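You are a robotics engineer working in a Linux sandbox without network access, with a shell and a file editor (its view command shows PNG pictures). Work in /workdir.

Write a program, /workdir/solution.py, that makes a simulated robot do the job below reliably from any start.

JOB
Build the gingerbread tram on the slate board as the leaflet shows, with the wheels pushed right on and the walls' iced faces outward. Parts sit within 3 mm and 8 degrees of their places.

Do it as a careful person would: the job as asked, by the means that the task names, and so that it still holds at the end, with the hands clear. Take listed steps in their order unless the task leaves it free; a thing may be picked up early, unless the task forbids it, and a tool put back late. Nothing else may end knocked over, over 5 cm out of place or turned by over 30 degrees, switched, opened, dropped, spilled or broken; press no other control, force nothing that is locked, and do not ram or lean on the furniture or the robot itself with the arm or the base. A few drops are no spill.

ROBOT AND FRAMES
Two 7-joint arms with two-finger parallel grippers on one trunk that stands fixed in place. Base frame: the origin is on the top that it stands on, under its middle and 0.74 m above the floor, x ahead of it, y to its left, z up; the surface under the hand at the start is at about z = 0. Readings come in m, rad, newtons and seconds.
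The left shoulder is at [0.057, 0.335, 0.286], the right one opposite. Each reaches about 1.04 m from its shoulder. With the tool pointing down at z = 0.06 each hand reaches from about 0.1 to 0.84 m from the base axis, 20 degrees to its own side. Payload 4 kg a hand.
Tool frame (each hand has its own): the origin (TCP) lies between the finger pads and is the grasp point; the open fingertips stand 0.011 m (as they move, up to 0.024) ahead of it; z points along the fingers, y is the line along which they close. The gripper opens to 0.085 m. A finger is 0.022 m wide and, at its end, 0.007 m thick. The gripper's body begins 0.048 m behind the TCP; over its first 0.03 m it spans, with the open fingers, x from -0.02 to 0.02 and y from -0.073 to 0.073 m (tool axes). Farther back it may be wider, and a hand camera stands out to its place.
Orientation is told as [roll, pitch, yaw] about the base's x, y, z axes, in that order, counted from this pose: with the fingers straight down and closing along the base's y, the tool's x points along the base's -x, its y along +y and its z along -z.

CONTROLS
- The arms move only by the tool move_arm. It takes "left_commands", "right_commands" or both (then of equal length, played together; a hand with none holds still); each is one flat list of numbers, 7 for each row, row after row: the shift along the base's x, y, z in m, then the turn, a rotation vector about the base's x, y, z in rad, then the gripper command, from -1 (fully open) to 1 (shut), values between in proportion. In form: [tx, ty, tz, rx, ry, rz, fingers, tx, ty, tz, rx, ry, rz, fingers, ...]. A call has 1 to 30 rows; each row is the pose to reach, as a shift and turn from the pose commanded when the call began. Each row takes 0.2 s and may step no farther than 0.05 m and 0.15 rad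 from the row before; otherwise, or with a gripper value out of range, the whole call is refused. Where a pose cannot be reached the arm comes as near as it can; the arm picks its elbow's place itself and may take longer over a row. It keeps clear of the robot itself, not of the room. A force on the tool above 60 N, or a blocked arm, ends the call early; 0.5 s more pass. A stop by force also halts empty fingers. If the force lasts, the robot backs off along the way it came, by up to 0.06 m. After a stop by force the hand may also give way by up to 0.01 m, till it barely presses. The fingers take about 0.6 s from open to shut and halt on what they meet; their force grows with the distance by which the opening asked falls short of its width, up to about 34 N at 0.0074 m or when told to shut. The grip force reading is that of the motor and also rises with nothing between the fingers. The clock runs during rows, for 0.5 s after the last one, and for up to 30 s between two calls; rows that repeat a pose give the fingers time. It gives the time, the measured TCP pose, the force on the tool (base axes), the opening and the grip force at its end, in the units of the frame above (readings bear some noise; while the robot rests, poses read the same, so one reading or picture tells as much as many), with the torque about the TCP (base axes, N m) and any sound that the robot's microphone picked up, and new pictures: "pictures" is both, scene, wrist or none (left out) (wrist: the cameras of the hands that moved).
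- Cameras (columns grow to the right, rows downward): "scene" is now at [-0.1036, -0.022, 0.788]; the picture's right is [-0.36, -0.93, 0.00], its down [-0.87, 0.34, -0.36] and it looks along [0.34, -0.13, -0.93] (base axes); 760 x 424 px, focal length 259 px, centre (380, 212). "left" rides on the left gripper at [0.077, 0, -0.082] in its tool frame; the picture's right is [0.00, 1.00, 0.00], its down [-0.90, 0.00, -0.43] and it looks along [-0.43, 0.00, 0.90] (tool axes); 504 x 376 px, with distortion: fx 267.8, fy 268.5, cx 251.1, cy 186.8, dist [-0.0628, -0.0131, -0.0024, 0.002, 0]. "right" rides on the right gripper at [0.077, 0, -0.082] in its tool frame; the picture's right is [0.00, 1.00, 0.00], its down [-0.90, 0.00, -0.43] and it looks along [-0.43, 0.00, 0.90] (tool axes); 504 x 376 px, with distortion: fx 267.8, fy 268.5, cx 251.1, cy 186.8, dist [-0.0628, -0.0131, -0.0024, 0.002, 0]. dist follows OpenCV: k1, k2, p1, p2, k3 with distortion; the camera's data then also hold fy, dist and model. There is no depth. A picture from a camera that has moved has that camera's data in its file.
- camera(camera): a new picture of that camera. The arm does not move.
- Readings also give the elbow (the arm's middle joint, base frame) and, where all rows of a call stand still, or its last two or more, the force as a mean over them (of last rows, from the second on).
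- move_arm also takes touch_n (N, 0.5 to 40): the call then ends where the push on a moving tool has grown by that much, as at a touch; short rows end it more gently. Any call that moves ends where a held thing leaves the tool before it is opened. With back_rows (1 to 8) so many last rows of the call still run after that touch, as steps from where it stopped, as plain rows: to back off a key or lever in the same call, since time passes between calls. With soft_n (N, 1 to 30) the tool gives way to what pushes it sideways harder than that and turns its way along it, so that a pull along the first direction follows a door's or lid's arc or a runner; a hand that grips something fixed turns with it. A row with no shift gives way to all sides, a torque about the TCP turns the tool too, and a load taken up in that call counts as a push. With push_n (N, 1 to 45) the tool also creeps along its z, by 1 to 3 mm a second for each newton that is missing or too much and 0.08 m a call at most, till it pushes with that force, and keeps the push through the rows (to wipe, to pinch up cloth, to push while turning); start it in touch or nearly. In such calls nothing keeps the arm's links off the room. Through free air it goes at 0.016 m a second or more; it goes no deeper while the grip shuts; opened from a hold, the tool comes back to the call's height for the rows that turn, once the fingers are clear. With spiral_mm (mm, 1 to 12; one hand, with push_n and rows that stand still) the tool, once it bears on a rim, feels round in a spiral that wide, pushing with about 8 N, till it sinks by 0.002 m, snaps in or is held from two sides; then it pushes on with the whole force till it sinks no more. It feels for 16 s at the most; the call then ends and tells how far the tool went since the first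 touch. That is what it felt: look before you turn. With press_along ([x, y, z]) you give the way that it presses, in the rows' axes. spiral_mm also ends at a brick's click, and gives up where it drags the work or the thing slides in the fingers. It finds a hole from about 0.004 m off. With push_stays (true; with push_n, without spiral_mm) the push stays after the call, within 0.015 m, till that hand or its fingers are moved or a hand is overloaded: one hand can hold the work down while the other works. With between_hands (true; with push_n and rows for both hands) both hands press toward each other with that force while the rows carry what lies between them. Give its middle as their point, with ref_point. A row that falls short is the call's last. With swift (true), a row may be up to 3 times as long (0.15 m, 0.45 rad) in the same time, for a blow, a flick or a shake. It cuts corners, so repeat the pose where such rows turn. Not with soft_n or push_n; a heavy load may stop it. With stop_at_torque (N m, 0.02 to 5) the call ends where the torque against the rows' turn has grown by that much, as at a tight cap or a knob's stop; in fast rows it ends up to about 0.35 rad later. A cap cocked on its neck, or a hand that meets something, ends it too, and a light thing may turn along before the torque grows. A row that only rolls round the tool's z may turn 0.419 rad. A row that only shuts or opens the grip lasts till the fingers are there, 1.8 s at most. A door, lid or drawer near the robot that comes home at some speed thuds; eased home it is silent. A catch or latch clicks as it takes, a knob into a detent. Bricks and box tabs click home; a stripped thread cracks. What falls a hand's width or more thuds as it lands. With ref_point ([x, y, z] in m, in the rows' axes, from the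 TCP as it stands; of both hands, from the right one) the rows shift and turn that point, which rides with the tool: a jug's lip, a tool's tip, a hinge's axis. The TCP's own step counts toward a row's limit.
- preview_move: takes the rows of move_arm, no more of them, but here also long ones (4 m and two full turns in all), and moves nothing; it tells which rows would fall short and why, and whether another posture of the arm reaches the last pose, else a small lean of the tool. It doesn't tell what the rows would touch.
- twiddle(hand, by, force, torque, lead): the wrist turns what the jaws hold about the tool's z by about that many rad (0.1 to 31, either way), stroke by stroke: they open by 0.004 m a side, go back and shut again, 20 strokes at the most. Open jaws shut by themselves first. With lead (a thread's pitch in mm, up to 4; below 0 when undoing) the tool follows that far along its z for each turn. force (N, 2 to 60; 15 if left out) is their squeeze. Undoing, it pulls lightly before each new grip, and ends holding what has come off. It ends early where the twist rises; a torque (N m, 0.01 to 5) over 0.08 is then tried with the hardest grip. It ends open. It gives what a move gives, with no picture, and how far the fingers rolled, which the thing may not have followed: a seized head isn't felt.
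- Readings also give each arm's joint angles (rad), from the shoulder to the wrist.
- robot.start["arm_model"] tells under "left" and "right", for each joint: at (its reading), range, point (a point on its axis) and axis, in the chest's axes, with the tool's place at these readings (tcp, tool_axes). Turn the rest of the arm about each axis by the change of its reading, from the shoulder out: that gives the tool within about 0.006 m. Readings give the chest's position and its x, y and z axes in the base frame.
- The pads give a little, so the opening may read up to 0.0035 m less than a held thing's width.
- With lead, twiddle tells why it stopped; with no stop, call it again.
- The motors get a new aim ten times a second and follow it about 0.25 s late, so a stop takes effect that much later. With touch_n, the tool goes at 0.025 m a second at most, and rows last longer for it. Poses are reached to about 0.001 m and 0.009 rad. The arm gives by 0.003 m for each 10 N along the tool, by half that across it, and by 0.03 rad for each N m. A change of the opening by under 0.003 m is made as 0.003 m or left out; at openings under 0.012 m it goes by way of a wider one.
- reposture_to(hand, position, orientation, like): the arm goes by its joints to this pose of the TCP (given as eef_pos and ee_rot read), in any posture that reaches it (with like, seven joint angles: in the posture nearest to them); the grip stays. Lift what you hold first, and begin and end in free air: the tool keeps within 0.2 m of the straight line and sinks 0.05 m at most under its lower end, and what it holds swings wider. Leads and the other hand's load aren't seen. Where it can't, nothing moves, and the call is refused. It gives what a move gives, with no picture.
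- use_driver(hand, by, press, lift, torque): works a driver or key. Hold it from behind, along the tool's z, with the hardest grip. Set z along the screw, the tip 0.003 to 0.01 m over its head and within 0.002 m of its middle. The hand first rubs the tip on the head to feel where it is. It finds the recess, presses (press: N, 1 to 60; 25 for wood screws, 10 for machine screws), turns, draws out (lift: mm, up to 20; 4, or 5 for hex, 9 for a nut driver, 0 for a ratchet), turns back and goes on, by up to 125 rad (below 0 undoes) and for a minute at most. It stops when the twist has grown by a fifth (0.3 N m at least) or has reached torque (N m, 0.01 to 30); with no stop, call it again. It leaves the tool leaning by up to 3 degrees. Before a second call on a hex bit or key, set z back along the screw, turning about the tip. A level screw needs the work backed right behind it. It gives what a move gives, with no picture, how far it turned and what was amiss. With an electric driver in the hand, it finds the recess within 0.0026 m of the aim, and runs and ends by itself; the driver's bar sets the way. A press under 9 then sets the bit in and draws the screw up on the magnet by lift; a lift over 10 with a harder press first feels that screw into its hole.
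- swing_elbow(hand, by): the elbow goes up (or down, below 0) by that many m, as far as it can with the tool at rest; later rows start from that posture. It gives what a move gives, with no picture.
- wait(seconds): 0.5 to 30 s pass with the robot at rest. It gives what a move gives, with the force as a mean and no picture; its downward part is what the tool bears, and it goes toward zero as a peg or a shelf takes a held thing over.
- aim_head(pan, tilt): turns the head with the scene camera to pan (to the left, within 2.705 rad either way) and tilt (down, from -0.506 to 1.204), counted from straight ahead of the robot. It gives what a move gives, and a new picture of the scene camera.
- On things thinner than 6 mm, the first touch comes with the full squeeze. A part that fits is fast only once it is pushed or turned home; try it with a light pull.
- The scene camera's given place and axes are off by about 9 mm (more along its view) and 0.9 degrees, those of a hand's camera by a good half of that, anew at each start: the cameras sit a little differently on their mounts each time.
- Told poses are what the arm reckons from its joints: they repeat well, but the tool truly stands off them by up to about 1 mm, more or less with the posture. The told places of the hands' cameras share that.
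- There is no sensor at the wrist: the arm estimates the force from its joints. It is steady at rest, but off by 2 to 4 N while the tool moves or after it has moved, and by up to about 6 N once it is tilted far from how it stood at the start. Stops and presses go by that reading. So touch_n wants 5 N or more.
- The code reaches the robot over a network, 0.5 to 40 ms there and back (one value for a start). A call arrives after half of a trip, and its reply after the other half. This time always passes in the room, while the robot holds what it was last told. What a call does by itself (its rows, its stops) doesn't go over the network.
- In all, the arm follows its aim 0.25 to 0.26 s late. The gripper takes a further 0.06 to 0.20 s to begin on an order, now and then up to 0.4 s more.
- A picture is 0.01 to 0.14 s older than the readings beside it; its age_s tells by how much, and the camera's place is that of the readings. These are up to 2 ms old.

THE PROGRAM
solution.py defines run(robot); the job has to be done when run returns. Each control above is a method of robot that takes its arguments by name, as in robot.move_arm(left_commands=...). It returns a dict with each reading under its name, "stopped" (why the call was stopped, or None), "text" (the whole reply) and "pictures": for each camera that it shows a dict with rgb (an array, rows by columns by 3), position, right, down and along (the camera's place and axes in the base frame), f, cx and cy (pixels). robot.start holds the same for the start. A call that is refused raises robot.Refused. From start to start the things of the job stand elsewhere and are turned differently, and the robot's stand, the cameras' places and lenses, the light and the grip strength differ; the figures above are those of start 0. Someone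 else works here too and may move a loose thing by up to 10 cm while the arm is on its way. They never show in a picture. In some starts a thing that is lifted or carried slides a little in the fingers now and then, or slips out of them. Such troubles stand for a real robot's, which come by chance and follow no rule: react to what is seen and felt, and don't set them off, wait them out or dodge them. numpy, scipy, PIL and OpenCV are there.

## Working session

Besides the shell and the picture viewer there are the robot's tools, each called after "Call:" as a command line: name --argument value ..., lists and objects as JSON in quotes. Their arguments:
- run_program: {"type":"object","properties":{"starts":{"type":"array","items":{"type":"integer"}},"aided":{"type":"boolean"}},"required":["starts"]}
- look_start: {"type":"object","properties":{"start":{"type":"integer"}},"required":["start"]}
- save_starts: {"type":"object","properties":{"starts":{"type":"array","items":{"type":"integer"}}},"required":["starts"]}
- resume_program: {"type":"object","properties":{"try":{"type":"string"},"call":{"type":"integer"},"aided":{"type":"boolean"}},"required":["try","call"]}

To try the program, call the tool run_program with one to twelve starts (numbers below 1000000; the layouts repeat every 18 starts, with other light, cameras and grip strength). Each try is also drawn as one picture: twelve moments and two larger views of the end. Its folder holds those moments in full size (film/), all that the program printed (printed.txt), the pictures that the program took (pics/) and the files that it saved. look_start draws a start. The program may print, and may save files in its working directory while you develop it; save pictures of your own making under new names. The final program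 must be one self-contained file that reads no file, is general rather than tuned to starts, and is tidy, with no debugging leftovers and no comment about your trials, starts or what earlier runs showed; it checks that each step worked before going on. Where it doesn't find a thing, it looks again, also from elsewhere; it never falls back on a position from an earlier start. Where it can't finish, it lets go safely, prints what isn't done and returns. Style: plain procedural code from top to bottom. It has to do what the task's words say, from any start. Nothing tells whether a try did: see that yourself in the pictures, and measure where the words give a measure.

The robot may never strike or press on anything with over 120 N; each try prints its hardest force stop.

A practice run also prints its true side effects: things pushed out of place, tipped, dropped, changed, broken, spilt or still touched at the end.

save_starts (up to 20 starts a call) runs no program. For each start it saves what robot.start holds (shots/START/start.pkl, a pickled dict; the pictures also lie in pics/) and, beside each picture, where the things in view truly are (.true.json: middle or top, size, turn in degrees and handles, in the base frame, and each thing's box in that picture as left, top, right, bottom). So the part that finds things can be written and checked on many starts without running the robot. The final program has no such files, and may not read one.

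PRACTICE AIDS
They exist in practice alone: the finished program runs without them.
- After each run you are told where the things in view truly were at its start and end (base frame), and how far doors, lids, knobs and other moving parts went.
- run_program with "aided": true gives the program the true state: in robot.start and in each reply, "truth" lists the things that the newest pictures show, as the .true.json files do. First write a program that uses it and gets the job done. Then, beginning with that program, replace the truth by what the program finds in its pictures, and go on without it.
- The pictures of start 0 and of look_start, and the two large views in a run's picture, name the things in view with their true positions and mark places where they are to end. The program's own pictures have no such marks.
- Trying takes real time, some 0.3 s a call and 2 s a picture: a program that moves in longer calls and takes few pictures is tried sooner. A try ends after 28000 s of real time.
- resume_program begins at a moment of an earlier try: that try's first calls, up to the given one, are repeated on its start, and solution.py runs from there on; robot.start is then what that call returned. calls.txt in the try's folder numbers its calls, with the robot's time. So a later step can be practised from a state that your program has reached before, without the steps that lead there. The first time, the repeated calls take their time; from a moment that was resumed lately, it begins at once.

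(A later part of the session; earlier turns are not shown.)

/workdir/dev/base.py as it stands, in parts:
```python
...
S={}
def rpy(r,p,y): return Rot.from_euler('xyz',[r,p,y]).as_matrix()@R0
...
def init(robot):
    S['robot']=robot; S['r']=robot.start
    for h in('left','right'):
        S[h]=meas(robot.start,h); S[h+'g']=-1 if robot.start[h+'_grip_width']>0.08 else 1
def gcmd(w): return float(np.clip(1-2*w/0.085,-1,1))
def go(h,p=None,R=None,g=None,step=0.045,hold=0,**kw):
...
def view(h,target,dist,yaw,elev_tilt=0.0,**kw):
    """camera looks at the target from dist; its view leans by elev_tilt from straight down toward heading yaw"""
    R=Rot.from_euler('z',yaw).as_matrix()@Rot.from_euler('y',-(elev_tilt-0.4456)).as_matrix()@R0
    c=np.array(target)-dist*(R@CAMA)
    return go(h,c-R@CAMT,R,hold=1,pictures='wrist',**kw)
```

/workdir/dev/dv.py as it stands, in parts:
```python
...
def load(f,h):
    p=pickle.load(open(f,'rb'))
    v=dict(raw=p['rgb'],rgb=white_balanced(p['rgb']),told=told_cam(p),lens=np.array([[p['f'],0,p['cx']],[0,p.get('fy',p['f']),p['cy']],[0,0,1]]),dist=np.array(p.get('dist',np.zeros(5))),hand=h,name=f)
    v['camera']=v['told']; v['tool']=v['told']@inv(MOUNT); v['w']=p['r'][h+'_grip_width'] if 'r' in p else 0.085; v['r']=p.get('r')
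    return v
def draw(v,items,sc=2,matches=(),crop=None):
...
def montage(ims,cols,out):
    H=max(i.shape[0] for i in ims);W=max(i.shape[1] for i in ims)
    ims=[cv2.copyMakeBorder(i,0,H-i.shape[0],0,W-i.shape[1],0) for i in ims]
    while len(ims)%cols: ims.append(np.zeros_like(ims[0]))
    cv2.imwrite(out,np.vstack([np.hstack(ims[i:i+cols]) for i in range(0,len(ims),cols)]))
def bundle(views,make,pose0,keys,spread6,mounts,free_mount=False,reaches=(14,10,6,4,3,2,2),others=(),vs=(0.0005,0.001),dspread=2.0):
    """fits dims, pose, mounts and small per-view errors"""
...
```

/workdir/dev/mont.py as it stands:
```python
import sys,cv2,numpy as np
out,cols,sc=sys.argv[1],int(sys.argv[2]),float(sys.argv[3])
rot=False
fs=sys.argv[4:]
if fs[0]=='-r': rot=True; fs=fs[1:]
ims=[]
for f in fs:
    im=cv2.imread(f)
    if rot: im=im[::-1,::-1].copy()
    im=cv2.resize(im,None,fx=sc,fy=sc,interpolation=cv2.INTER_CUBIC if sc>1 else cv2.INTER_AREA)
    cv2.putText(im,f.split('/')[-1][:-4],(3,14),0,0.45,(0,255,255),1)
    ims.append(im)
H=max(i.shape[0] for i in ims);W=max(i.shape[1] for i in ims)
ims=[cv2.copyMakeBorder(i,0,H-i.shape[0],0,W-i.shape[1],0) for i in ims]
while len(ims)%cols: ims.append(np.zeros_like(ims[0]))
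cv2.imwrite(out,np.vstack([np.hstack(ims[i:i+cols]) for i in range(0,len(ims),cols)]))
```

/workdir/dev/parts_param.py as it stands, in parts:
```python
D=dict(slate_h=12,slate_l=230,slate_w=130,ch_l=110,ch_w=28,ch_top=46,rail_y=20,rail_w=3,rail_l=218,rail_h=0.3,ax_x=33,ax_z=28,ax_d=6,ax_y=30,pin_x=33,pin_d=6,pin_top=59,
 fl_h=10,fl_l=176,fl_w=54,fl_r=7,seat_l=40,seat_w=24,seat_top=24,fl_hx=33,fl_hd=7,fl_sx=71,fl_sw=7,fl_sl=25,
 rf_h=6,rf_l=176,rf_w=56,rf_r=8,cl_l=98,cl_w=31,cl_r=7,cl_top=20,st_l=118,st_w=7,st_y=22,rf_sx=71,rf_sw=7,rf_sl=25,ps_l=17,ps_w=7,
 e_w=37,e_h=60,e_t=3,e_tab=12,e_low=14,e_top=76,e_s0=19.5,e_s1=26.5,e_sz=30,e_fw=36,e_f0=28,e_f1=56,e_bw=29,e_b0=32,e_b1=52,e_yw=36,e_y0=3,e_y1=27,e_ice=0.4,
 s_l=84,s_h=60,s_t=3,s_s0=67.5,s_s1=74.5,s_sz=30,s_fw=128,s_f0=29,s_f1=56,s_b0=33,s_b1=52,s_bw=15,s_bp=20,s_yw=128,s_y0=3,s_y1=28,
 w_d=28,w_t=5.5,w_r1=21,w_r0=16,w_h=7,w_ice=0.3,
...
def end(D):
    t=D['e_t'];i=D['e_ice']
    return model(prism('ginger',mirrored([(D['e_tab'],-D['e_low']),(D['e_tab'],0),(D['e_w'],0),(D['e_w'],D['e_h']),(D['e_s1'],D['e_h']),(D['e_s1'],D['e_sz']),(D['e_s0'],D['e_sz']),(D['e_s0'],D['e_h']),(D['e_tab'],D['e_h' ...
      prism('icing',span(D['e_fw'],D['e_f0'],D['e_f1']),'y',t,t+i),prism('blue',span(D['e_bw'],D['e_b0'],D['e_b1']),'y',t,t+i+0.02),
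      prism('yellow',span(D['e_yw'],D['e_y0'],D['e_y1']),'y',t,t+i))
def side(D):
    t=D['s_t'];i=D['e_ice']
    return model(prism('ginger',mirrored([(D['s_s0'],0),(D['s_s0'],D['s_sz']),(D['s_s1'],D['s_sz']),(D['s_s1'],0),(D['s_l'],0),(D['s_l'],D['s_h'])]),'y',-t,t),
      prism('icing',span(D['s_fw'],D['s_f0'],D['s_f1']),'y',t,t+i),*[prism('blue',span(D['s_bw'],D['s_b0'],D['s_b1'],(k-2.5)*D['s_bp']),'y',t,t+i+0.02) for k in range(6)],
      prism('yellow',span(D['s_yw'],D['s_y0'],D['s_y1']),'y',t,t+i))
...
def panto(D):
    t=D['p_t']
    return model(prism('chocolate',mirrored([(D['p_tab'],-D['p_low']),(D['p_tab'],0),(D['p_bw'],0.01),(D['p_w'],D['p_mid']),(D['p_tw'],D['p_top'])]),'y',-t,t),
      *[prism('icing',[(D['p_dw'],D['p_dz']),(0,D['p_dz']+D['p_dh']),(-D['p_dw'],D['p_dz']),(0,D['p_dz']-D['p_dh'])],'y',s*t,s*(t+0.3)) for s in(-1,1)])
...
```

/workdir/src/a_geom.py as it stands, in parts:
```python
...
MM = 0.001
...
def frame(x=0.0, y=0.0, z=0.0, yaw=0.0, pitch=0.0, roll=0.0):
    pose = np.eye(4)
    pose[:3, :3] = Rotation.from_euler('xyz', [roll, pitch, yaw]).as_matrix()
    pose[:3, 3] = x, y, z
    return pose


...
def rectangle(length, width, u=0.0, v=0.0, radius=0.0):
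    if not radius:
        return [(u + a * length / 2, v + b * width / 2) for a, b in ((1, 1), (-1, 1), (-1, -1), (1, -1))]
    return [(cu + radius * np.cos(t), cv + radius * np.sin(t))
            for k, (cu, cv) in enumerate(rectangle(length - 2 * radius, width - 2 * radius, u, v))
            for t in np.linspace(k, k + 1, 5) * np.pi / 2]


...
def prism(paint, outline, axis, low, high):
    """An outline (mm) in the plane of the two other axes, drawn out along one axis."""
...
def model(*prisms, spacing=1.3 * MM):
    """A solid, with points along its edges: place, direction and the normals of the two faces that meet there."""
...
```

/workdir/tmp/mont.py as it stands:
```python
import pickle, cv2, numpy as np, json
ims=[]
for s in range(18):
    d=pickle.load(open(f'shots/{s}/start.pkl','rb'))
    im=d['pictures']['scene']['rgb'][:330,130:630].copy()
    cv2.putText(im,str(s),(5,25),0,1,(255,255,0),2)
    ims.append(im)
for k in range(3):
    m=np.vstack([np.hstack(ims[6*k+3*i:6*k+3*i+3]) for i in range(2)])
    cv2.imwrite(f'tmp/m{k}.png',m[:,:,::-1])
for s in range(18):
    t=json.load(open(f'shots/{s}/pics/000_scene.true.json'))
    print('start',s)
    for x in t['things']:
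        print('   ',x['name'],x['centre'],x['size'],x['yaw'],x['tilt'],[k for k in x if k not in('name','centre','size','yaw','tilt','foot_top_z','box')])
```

```bash
cd /workdir; cat > tmp/f4.py <<'E'
exec(open('/workdir/dev/dv.py').read())
M,pose=pickle.load(open('tmp/M15.pkl','rb'))
D.update(slate_h=14,ax_x=32.2,pin_x=32.2,ax_z=31.5,ax_y=29,pin_top=58.3,rail_h=0.9,ch_w=27.7,ch_l=110.2,rail_w=3.2,rail_y=20.15)
keys='slate_h ch_l ch_w ch_top rail_y rail_w rail_l ax_x ax_z ax_d ax_y pin_x pin_d pin_top rail_h slate_l slate_w'.split()
for h in('left','right'):
    V=[load(f,h) for f in sorted(glob.glob(f'runs/006_start15/v_board{h}*.pkl'))]
    p,M2,Dn,F=bundle(V,board,pose,keys,[.003,.003,1e-3,1e-3,1e-3,.02],M,True,reaches=(4,2,2),vs=(0.0002,0.001))
    print(np.array([v['dx'] for v in V]).T/MM)
    M.update(M2)
pickle.dump((M,pose),open('tmp/M15b.pkl','wb'))
def L(pat,h): return [load(f,h) for p in pat.split() for f in sorted(glob.glob('runs/'+p+'.pkl'))]
ims=[]
def part(name,V,make,p0,pre,skip=(),free=False,others=(),show=(0,1)):
    keys=[k for k in D if k.startswith(pre) and k not in skip]
    print('==',name)
    sp=[.004]*3+[.03]*3 if free else [.002,.002,5e-4,1e-4,1e-4,.02]
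    p,_,_,_=bundle(V,make,p0,[],sp,M,reaches=(14,8,5),others=others)
    p,_,Dn,F=bundle(V,make,p,keys,sp,M,reaches=(6,4,3,2,2),others=others)
    for i in show: ims.append(draw(V[i],[],2,[(F[i],p)],(90,100,430,300)))
R=np.radians
part('floor',L('004_start15/v_floor*','right'),floor,frame(.184,-.136,0,R(-112)),('fl_','seat'),('fl_l',))
part('roof',L('004_start15/v_roof*','right'),roof,frame(.325,-.331,0,R(-100)),('rf_','cl_','st_','ps_'),('rf_l',))
hold=model(prism('wood',rectangle(190,84),'z',0,20))
part('side',L('004_start15/v_side*','right'),side,frame(.444,-.320,.006,R(-105+180)),('s_',),('s_l',),others=[(hold,frame(.47,-.326,0,R(-105))),(side(D),frame(.495,-.333,.006,R(75)))],show=(1,))
hold=model(prism('wood',rectangle(200,44),'z',0,22))
part('end',L('004_start15/v_end*','left'),end,frame(.455,.176,.022,R(-64+180)),('e_',),('e_w',),others=[(hold,frame(.428,.229,0,R(-64)))],show=(1,))
hold=model(prism('wood',rectangle(56,44),'z',0,20))
part('panto',L('004_start15/v_panto*','left'),panto,frame(.307,.343,.020,R(-58)),('p_',),(),others=[(hold,frame(.307,.343,0,R(-58)))],show=(1,))
hold=model(prism('wood',rectangle(130,84),'z',0,12))
part('wheel',L('004_start15/v_wheel*','left'),wheel,frame(.215,.164,.020,R(-120)),('w_',),(),others=[(hold,frame(.254,.182,0,R(-120)))],show=(1,))
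montage(ims,2,'tmp/a.png')
E
python3 tmp/f4.py 2>&1 | tail -52
```

```text
n 10656 of 10716 median|e| 0.174 inl 0.94
slate_h=13.86(0.12) ch_l=110.21(0.33) ch_w=27.66(0.09) ch_top=45.88(0.17) rail_y=20.14(0.06) rail_w=3.28(0.02) rail_l=217.86(0.66) ax_x=32.28(0.10) ax_z=31.58(0.15) ax_d=5.90(0.05) ax_y=28.89(0.10) pin_x=32.32(0.10) pin_d=5.99(0.05) pin_top=58.26(0.22) rail_h=1.10(0.05) slate_l=230.06(0.68) slate_w=129.88(0.38)
pose [364.43 -37.64   0.37] [  0.17   0.09 -85.42]
right [ 2.29 -3.44 -0.35 -8.96  4.9  -2.74] [0.18 0.18 0.62 0.56 0.84 1.52]
[[ 0.09 -0.08  0.04 -0.15 -0.09  0.05 -0.03  0.33 -0.21  0.04]
 [-0.11  0.15  0.2   0.   -0.11 -0.14 -0.07  0.07  0.08 -0.06]
 [ 0.06  0.13 -0.18  0.09  0.31 -0.45  0.11  0.01 -0.02 -0.06]
 [ 0.4   0.1   0.17 -0.68  0.36 -0.22  0.51 -1.48  0.07  0.77]
 [ 2.55 -1.07  0.03 -1.11  3.25  0.33 -2.69 -0.17 -0.74 -0.39]
 [ 0.55 -0.04 -0.23  0.    0.2  -0.29 -0.09  0.71 -0.69 -0.1 ]]
== floor
n 1788 of 1796 median|e| 0.358 inl 0.72

pose [ 185.95 -135.42    0.84] [   0.      0.   -112.32]
n 1750 of 1761 median|e| 0.153 inl 0.94
fl_h=10.05(0.17) fl_w=53.92(0.04) fl_r=7.86(0.14) seat_l=39.66(0.12) seat_w=23.83(0.08) seat_top=22.04(0.21) fl_hx=32.11(0.05) fl_hd=6.43(0.06) fl_sx=70.12(0.04) fl_sw=6.24(0.05) fl_sl=24.41(0.12)
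pose [ 185.86 -135.56    1.46] [   0.      0.   -112.31]
== roof
n 2783 of 2783 median|e| 0.392 inl 0.79

pose [ 327.22 -330.62    0.32] [ -0.     0.   -99.88]
n 2634 of 2634 median|e| 0.110 inl 0.99
rf_h=6.13(0.13) rf_w=55.90(0.04) rf_r=8.09(0.14) cl_l=96.43(0.10) cl_w=30.43(0.07) cl_r=7.85(0.16) cl_top=20.18(0.13) st_l=116.25(0.12) st_w=7.25(0.03) st_y=21.51(0.02) rf_sx=70.09(0.03) rf_sw=6.79(0.05) rf_sl=24.93(0.12) ps_l=16.36(0.16) ps_w=6.50(0.09)
pose [ 326.84 -330.86    1.36] [  0.     0.   -99.87]
== side
n 1247 of 1284 median|e| 0.604 inl 0.54

pose [ 446.05 -319.26    7.16] [ 0.    0.   74.49]
n 1167 of 1301 median|e| 0.202 inl 0.86
s_h=59.19(0.47) s_t=2.93(0.04) s_s0=66.86(0.24) s_s1=74.40(0.21) s_sz=30.18(0.55) s_fw=129.11(0.22) s_f0=29.51(0.48) s_f1=57.05(0.47) s_b0=33.60(0.48) s_b1=53.16(0.47) s_bw=15.75(0.09) s_bp=20.67(0.03) s_yw=128.66(0.32) s_y0=3.00(2.00) s_y1=29.33(0.48)
pose [ 446.17 -319.35    7.41] [ 0.   -0.   74.49]
== end
n 772 of 797 median|e| 0.421 inl 0.67

pose [455.02 175.41  21.78] [  0.    -0.   116.33]
n 943 of 991 median|e| 0.192 inl 0.87
e_h=59.57(0.18) e_t=2.90(0.03) e_tab=11.91(0.08) e_low=14.00(2.00) e_top=75.79(0.19) e_s0=19.57(0.07) e_s1=26.92(0.08) e_sz=28.86(0.27) e_fw=35.67(0.15) e_f0=28.03(2.00) e_f1=57.08(0.17) e_bw=28.17(0.18) e_b0=33.32(0.20) e_b1=53.37(0.17) e_yw=35.61(0.20) e_y0=2.29(0.22) e_y1=27.02(2.00) e_ice=-0.10(0.06)
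pose [454.91 175.39  21.82] [ -0.    -0.   116.35]
== panto
n 376 of 379 median|e| 0.552 inl 0.61

pose [307.7  342.78  18.88] [ -0.    -0.   -58.43]
n 359 of 362 median|e| 0.099 inl 0.94
p_tab=8.00(2.00) p_low=13.00(2.00) p_w=24.89(0.15) p_mid=19.43(0.74) p_top=38.34(0.67) p_tw=8.95(0.14) p_bw=10.48(0.68) p_t=2.76(0.05) p_dw=14.77(0.17) p_dh=12.39(0.13) p_dz=19.15(0.74)
pose [307.5  342.67  18.86] [ -0.     0.   -58.47]
== wheel
n 178 of 178 median|e| 0.446 inl 0.60

pose [215.2  164.3   19.39] [  -0.     -0.   -120.74]
n 151 of 164 median|e| 0.184 inl 0.81
w_d=29.26(0.17) w_t=4.75(0.08) w_r1=19.92(0.47) w_r0=15.60(0.57) w_h=7.00(2.00) w_ice=0.29(0.19)
pose [215.   164.96  19.13] [  -0.     -0.   -119.98]
```

View /workdir/tmp/a.png

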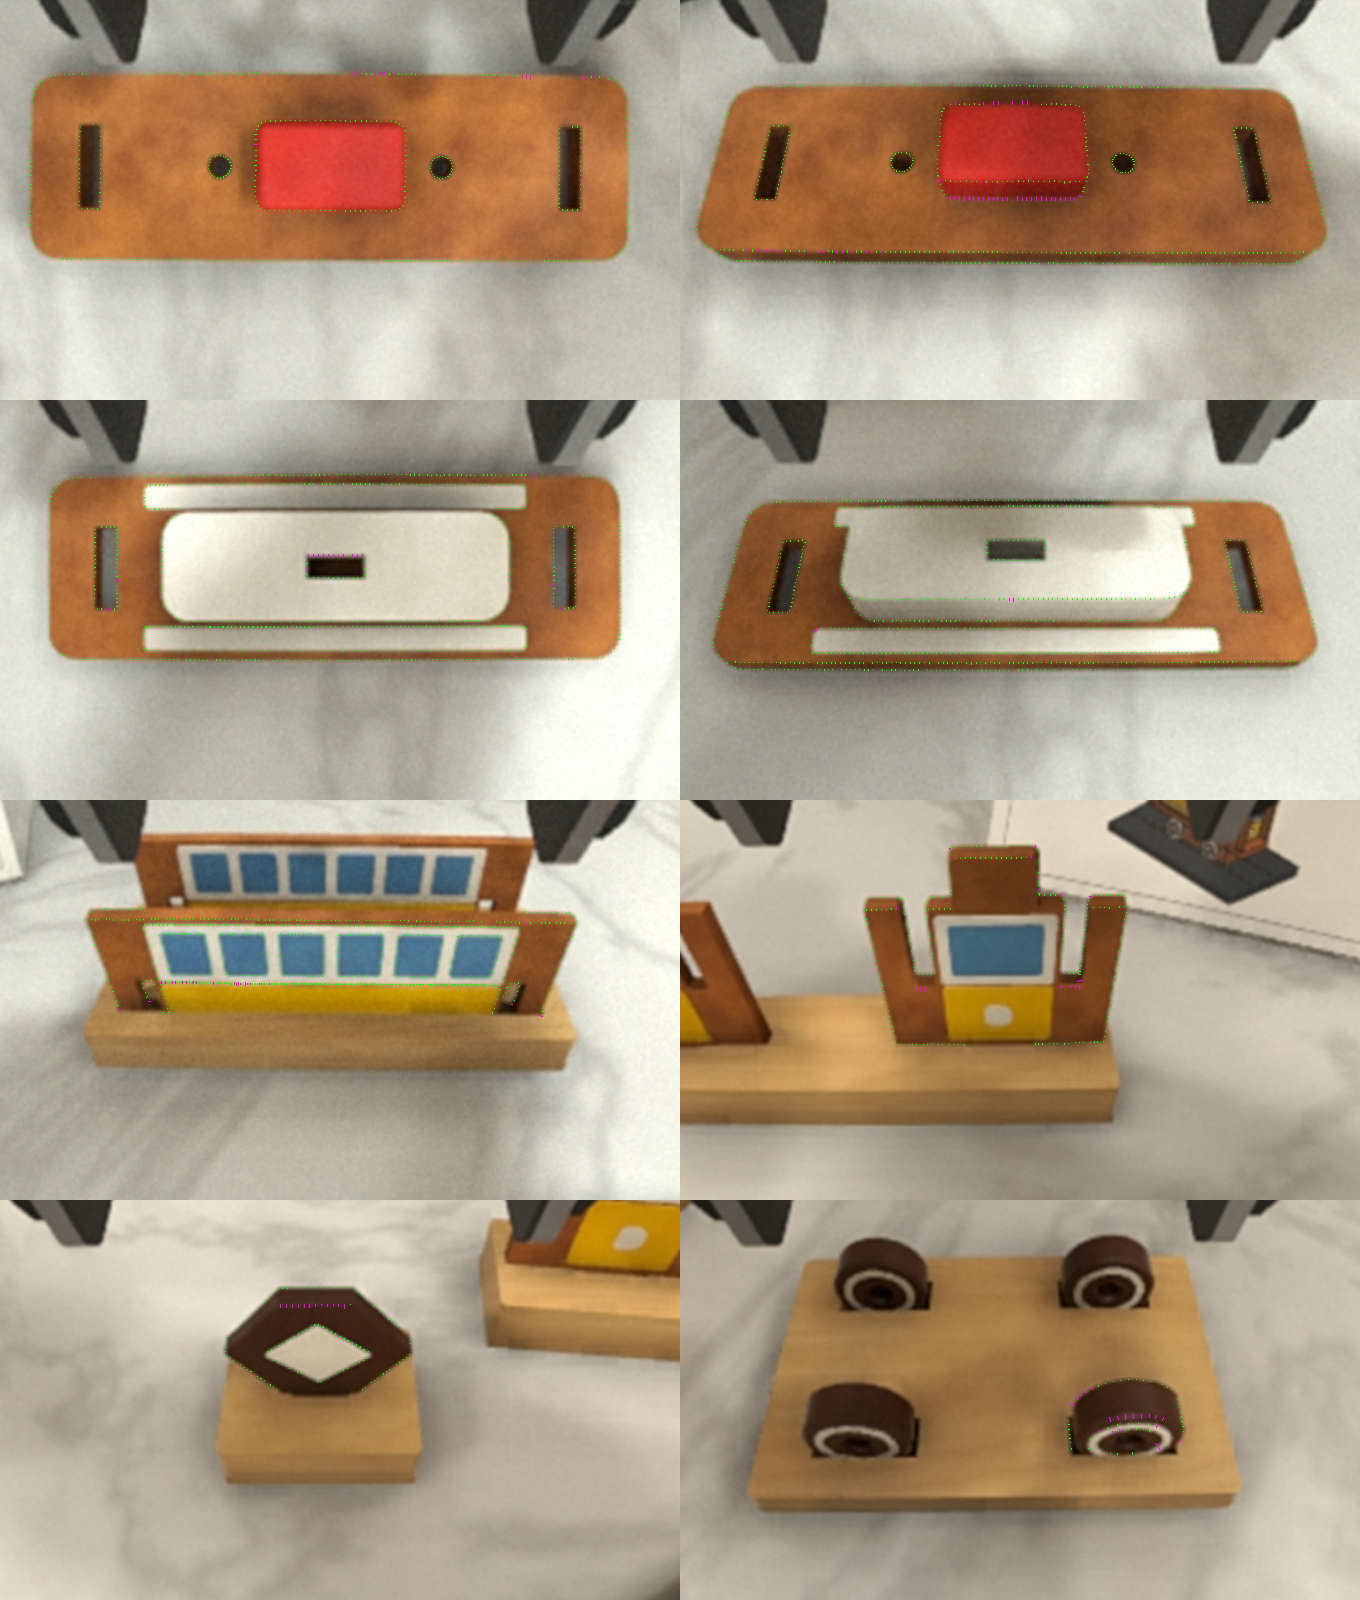

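```bash
cd /workdir; cat > tmp/z.py <<'E'
import cv2,numpy as np,sys
def crop(f,cx,cy,w,h,sc):
    im=cv2.imread('runs/'+f+'.png')[::-1,::-1][cy-h//2:cy+h//2,cx-w//2:cx+w//2]
    im=(255*(im/255.)**0.7).astype(np.uint8)
    return cv2.resize(im,None,fx=sc,fy=sc,interpolation=cv2.INTER_CUBIC)
a=[crop('006_start15/v_wheel_47',259,185,80,80,6),crop('005_start15/v_wheel_18',246,112,80,80,6),crop('005_start15/v_sign_34',250,172,80,80,6)]
b=[crop('006_start15/v_end_33',258,190,160,160,3),crop('006_start15/v_panto_40',254,185,120,120,4),crop('004_start15/v_board_06',290,235,80,80,6)]
cv2.imwrite('tmp/a.png',np.vstack([np.hstack(a),np.hstack(b)]))
E
python3 tmp/z.py
```

```text
(no output)
```

View /workdir/tmp/a.png

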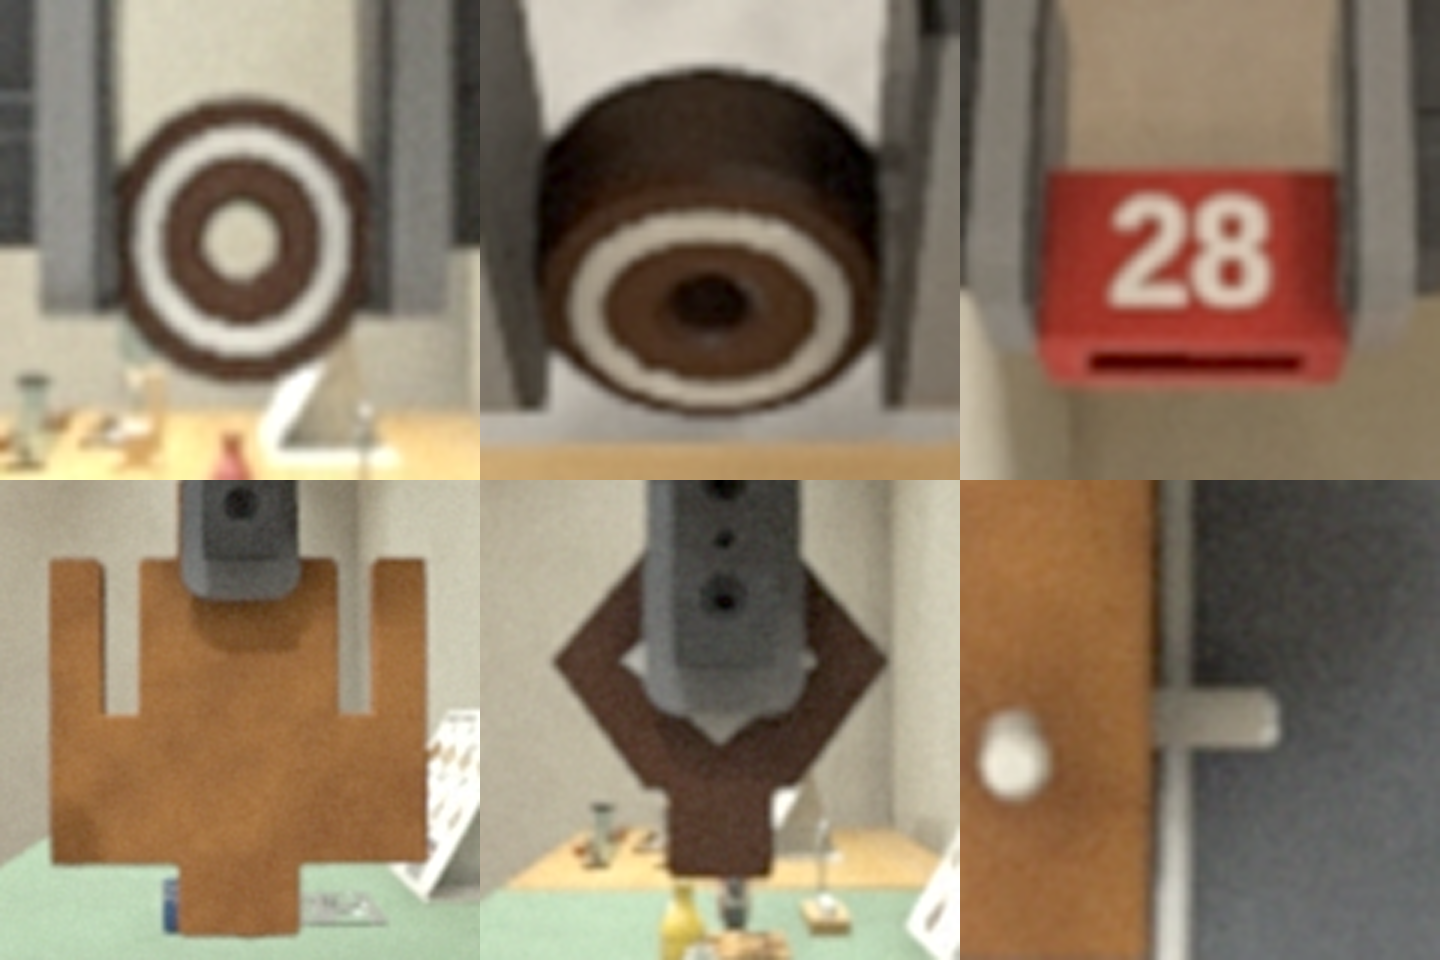

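```bash
cd /workdir
cat dev/base.py > solution.py; cat >> solution.py <<'E'
def run(robot):
    init(robot)
    def save(name,p):
        S['n']=S.get('n',0)+1
        p=dict(p); p['r']={k:v for k,v in S['r'].items() if k!='pictures'}
        cv2.imwrite('v_%s_%02d.png'%(name,S['n']),p['rgb'][:,:,::-1])
        pickle.dump(p,open('v_%s_%02d.pkl'%(name,S['n']),'wb'))
    go('left',[0.33,0.1,0.3],rpy(0,0,0),g=gcmd(0.03))
    r=view('right',[0.3,0.1,0.38],0.27,1.57,1.3); save('g',r['pictures']['right'])
    go('left',R=rpy(0,0,1.57))
    save('g',robot.camera(camera='right')['pictures']['right'])
    go('left',g=-1,hold=3)
    save('g',robot.camera(camera='right')['pictures']['right'])
    go('right',[0.35,-0.45,0.3],rpy(0,0,-1.0))
    go('left',[0.35,0.45,0.3],rpy(0,0,1.0))
    r=robot.aim_head(pan=0,tilt=1.2); save('s',r['pictures']['scene']); print(r['text'][-300:])
    def pv(h,pts):
        p0,Ra=S[h]; rows=[]
        for p,yaw in pts: rows+=list(np.array(p)-p0)+[0,0,yaw]+[-1]
        t=time.time()
        try: r=robot.preview_move(**{h+'_commands':[float(x) for x in rows]}); print(h,pts,{k:v for k,v in r.items()},time.time()-t)
        except robot.Refused as e: print('refused',e)
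    pv('left',[([0.3,0,0.25],0),([0.06,-0.15,0.25],0),([0.06,-0.15,0.03],0)])
    pv('left',[([0.3,0,0.25],0),([0.19,-0.28,0.25],0),([0.19,-0.28,0.03],0)])
    pv('right',[([0.3,-0.2,0.25],0),([0.19,-0.28,0.25],0),([0.19,-0.28,0.03],0)])
    pv('right',[([0.3,-0.2,0.25],-2),([0.3,-0.1,0.25],-4),([0.3,-0.1,0.03],-4)])
    pv('right',[([0.3,-0.2,0.25],-2),([0.3,-0.1,0.25],-4),([0.3,-0.1,0.03],-6)])
    pv('right',[([0.3,-0.2,0.25],0),([0.0,0.0,0.25],0),([0.0,0,0.03],0)])
    print(robot.camera(camera='right').keys())
E
```

```text
(no output)
```

Call:
run_program --starts '[7]'

```text
start 7: the program ran to its end; ended at 22 s after 16 calls; force stops 0; side effects: none; picture: runs/007_start7/film.png
truly, at the start (base frame, m): slate board middle [0.283, 0.033, 0.03], turned 1.0 degrees; chocolate wheel middle [0.187, 0.314, 0.02], turned -70.0 degrees; chocolate wheel middle [0.234, 0.331, 0.02], turned -70.0 degrees; chocolate wheel middle [0.211, 0.248, 0.02], turned -70.0 degrees; chocolate wheel middle [0.258, 0.265, 0.02], turned -70.0 degrees; gingerbread floor middle [0.057, -0.154, 0.012], turned 84.0 degrees; gingerbread end wall middle [0.365, 0.354, 0.053], turned -102.0 degrees; gingerbread end wall middle [0.34, 0.236, 0.053], turned -102.0 degrees; gingerbread side wall middle [0.305, -0.157, 0.036], turned -92.0 degrees; gingerbread side wall middle [0.357, -0.159, 0.036], turned -92.0 degrees; gingerbread roof middle [0.254, -0.364, 0.01], turned -24.0 degrees; marzipan sign middle [0.202, 0.152, 0.009], turned -143.0 degrees; marzipan sign middle [0.056, 0.086, 0.009], turned 92.0 degrees; chocolate pantograph middle [0.315, 0.453, 0.033], turned -64.0 degrees; biscuit holder middle [0.315, 0.453, 0.01], turned -64.0 degrees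; biscuit holder middle [0.352, 0.295, 0.011], turned -102.0 degrees
truly, at the end (base frame, m): slate board middle [0.283, 0.033, 0.03], turned 1.0 degrees; chocolate wheel middle [0.187, 0.314, 0.02], turned -70.0 degrees; chocolate wheel middle [0.234, 0.331, 0.02], turned -70.0 degrees; chocolate wheel middle [0.211, 0.248, 0.02], turned -70.0 degrees; chocolate wheel middle [0.258, 0.265, 0.02], turned -70.0 degrees; gingerbread floor middle [0.057, -0.154, 0.012], turned 84.0 degrees; gingerbread end wall middle [0.365, 0.354, 0.053], turned -102.0 degrees; gingerbread end wall middle [0.34, 0.236, 0.053], turned -102.0 degrees; gingerbread side wall middle [0.305, -0.157, 0.036], turned -92.0 degrees; gingerbread side wall middle [0.357, -0.159, 0.036], turned -92.0 degrees; gingerbread roof middle [0.254, -0.364, 0.01], turned -24.0 degrees; marzipan sign middle [0.202, 0.152, 0.009], turned -143.0 degrees; marzipan sign middle [0.056, 0.086, 0.009], turned 92.0 degrees; chocolate pantograph middle [0.315, 0.453, 0.033], turned -64.0 degrees; biscuit holder middle [0.315, 0.453, 0.01], turned -64.0 degrees; biscuit holder middle [0.352, 0.295, 0.011], turned -102.0 degrees
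 its end (1 is at the shoulder); short by 0.206 m and 0.0 rad; another posture of the arm reaches the last pose)', 'pictures': {}} 0.2586698532104492
left [([0.3, 0, 0.25], 0), ([0.19, -0.28, 0.25], 0), ([0.19, -0.28, 0.03], 0)] {'stopped': None, 'text': 'left hand would fall short: row 1, 2, 3 (row 1: joint 6, 7 at its end (1 is at the shoulder); short by 0.206 m and 0.0 rad; another posture of the arm reaches the last pose)', 'left hand would fall short': 'row 1, 2, 3 (row 1: joint 6, 7 at its end (1 is at the shoulder); short by 0.206 m and 0.0 rad; another posture of the arm reaches the last pose)', 'pictures': {}} 0.2725706100463867
right [([0.3, -0.2, 0.25], 0), ([0.19, -0.28, 0.25], 0), ([0.19, -0.28, 0.03], 0)] {'stopped': None, 'text': 'right hand would fall short: row 3 (row 3: joint 4 at its end (1 is at the shoulder); short by 0.138 m and 0.0 rad; no clear posture reaches the last pose from here; it does with the tool turned by [-0.279, 0.436, 0.0] rad about the base axes)', 'right hand would fall short': 'row 3 (row 3: joint 4 at its end (1 is at the shoulder); short by 0.138 m and 0.0 rad; no clear posture reaches the last pose from here; it does with the tool turned by [-0.279, 0.436, 0.0] rad about the base axes)', 'pictures': {}} 0.3743476867675781
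right [([0.3, -0.2, 0.25], -2), ([0.3, -0.1, 0.25], -4), ([0.3, -0.1, 0.03], -4)] {'stopped': None, 'text': 'every row is in reach', 'every row is in reach': '', 'pictures': {}} 0.11436605453491211
right [([0.3, -0.2, 0.25], -2), ([0.3, -0.1, 0.25], -4), ([0.3, -0.1, 0.03], -6)] {'stopped': None, 'text': 'right hand would fall short: row 3 (row 3: joint 6, 7 at its end (1 is at the shoulder); short by 0.009 m and 0.087 rad; another posture of the arm reaches the last pose)', 'right hand would fall short': 'row 3 (row 3: joint 6, 7 at its end (1 is at the shoulder); short by 0.009 m and 0.087 rad; another posture of the arm reaches the last pose)', 'pictures': {}} 0.48114657402038574
right [([0.3, -0.2, 0.25], 0), ([0.0, 0.0, 0.25], 0), ([0.0, 0, 0.03], 0)] {'stopped': None, 'text': "right hand would fall short: row 2, 3 (row 2: the arm would meet the robot's body; short by 0.011 m and 0.0 rad; no clear posture reaches the last pose from here)", 'right hand would fall short': "row 2, 3 (row 2: the arm would meet the robot's body; short by 0.011 m and 0.0 rad; no clear posture reaches the last pose from here)", 'pictures': {}} 0.4317781925201416
dict_keys(['stopped', 'text', 'taken', 'pictures'])
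```

```bash
cd /workdir; R=runs/007_start7; head -22 $R/printed.txt | cut -c1-200; python3 dev/mont.py tmp/a.png 3 1.2 -r $R/v_g*.png; python3 dev/mont.py tmp/b.png 1 1.5 $R/v_s*.png; cat $R/calls.txt | tr '\n' ';'
```

```text
  !! left stopped None err [-0.0006  0.0009 -0.001 ] 1.0750104858849843 F [-0.7, 0.2, 0.4]
 0.02]
right_grip_width: 0.0851
right_finger_force: 0.0
right_joint angles: [-1.333, 0.93, -2.039, 1.826, 0.819, 1.773, 1.412]
right_elbow: [0.1241, -0.6582, 0.5418]
chest position: [0.0001, -0.0001, 0.2857]
chest axes: [[1.0, 0.0, 0.0], [0.0, 1.0, 0.0], [0.0, 0.0, 1.0]]
head pan, tilt: [0.0, 1.199]
left [([0.3, 0, 0.25], 0), ([0.06, -0.15, 0.25], 0), ([0.06, -0.15, 0.03], 0)] {'stopped': None, 'text': 'left hand would fall short: row 1, 2, 3 (row 1: joint 6, 7 at its end (1 is at the shoulder); 
left [([0.3, 0, 0.25], 0), ([0.19, -0.28, 0.25], 0), ([0.19, -0.28, 0.03], 0)] {'stopped': None, 'text': 'left hand would fall short: row 1, 2, 3 (row 1: joint 6, 7 at its end (1 is at the shoulder); 
right [([0.3, -0.2, 0.25], 0), ([0.19, -0.28, 0.25], 0), ([0.19, -0.28, 0.03], 0)] {'stopped': None, 'text': 'right hand would fall short: row 3 (row 3: joint 4 at its end (1 is at the shoulder); shor
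right [([0.3, -0.2, 0.25], -2), ([0.3, -0.1, 0.25], -4), ([0.3, -0.1, 0.03], -4)] {'stopped': None, 'text': 'every row is in reach', 'every row is in reach': '', 'pictures': {}} 0.11436605453491211
right [([0.3, -0.2, 0.25], -2), ([0.3, -0.1, 0.25], -4), ([0.3, -0.1, 0.03], -6)] {'stopped': None, 'text': 'right hand would fall short: row 3 (row 3: joint 6, 7 at its end (1 is at the shoulder); sh
right [([0.3, -0.2, 0.25], 0), ([0.0, 0.0, 0.25], 0), ([0.0, 0, 0.03], 0)] {'stopped': None, 'text': "right hand would fall short: row 2, 3 (row 2: the arm would meet the robot's body; short by 0.011 
dict_keys(['stopped', 'text', 'taken', 'pictures'])
1 3.6 s move_arm;2 10.1 s move_arm;3 11.7 s move_arm;4 11.7 s camera;5 13.6 s move_arm;6 13.7 s camera;7 18.0 s move_arm;8 20.3 s move_arm;9 21.5 s aim_head;10 21.5 s preview_move;11 21.5 s preview_move;12 21.6 s preview_move;13 21.6 s preview_move;14 21.6 s preview_move;15 21.6 s preview_move;16 21.6 s camera;
```

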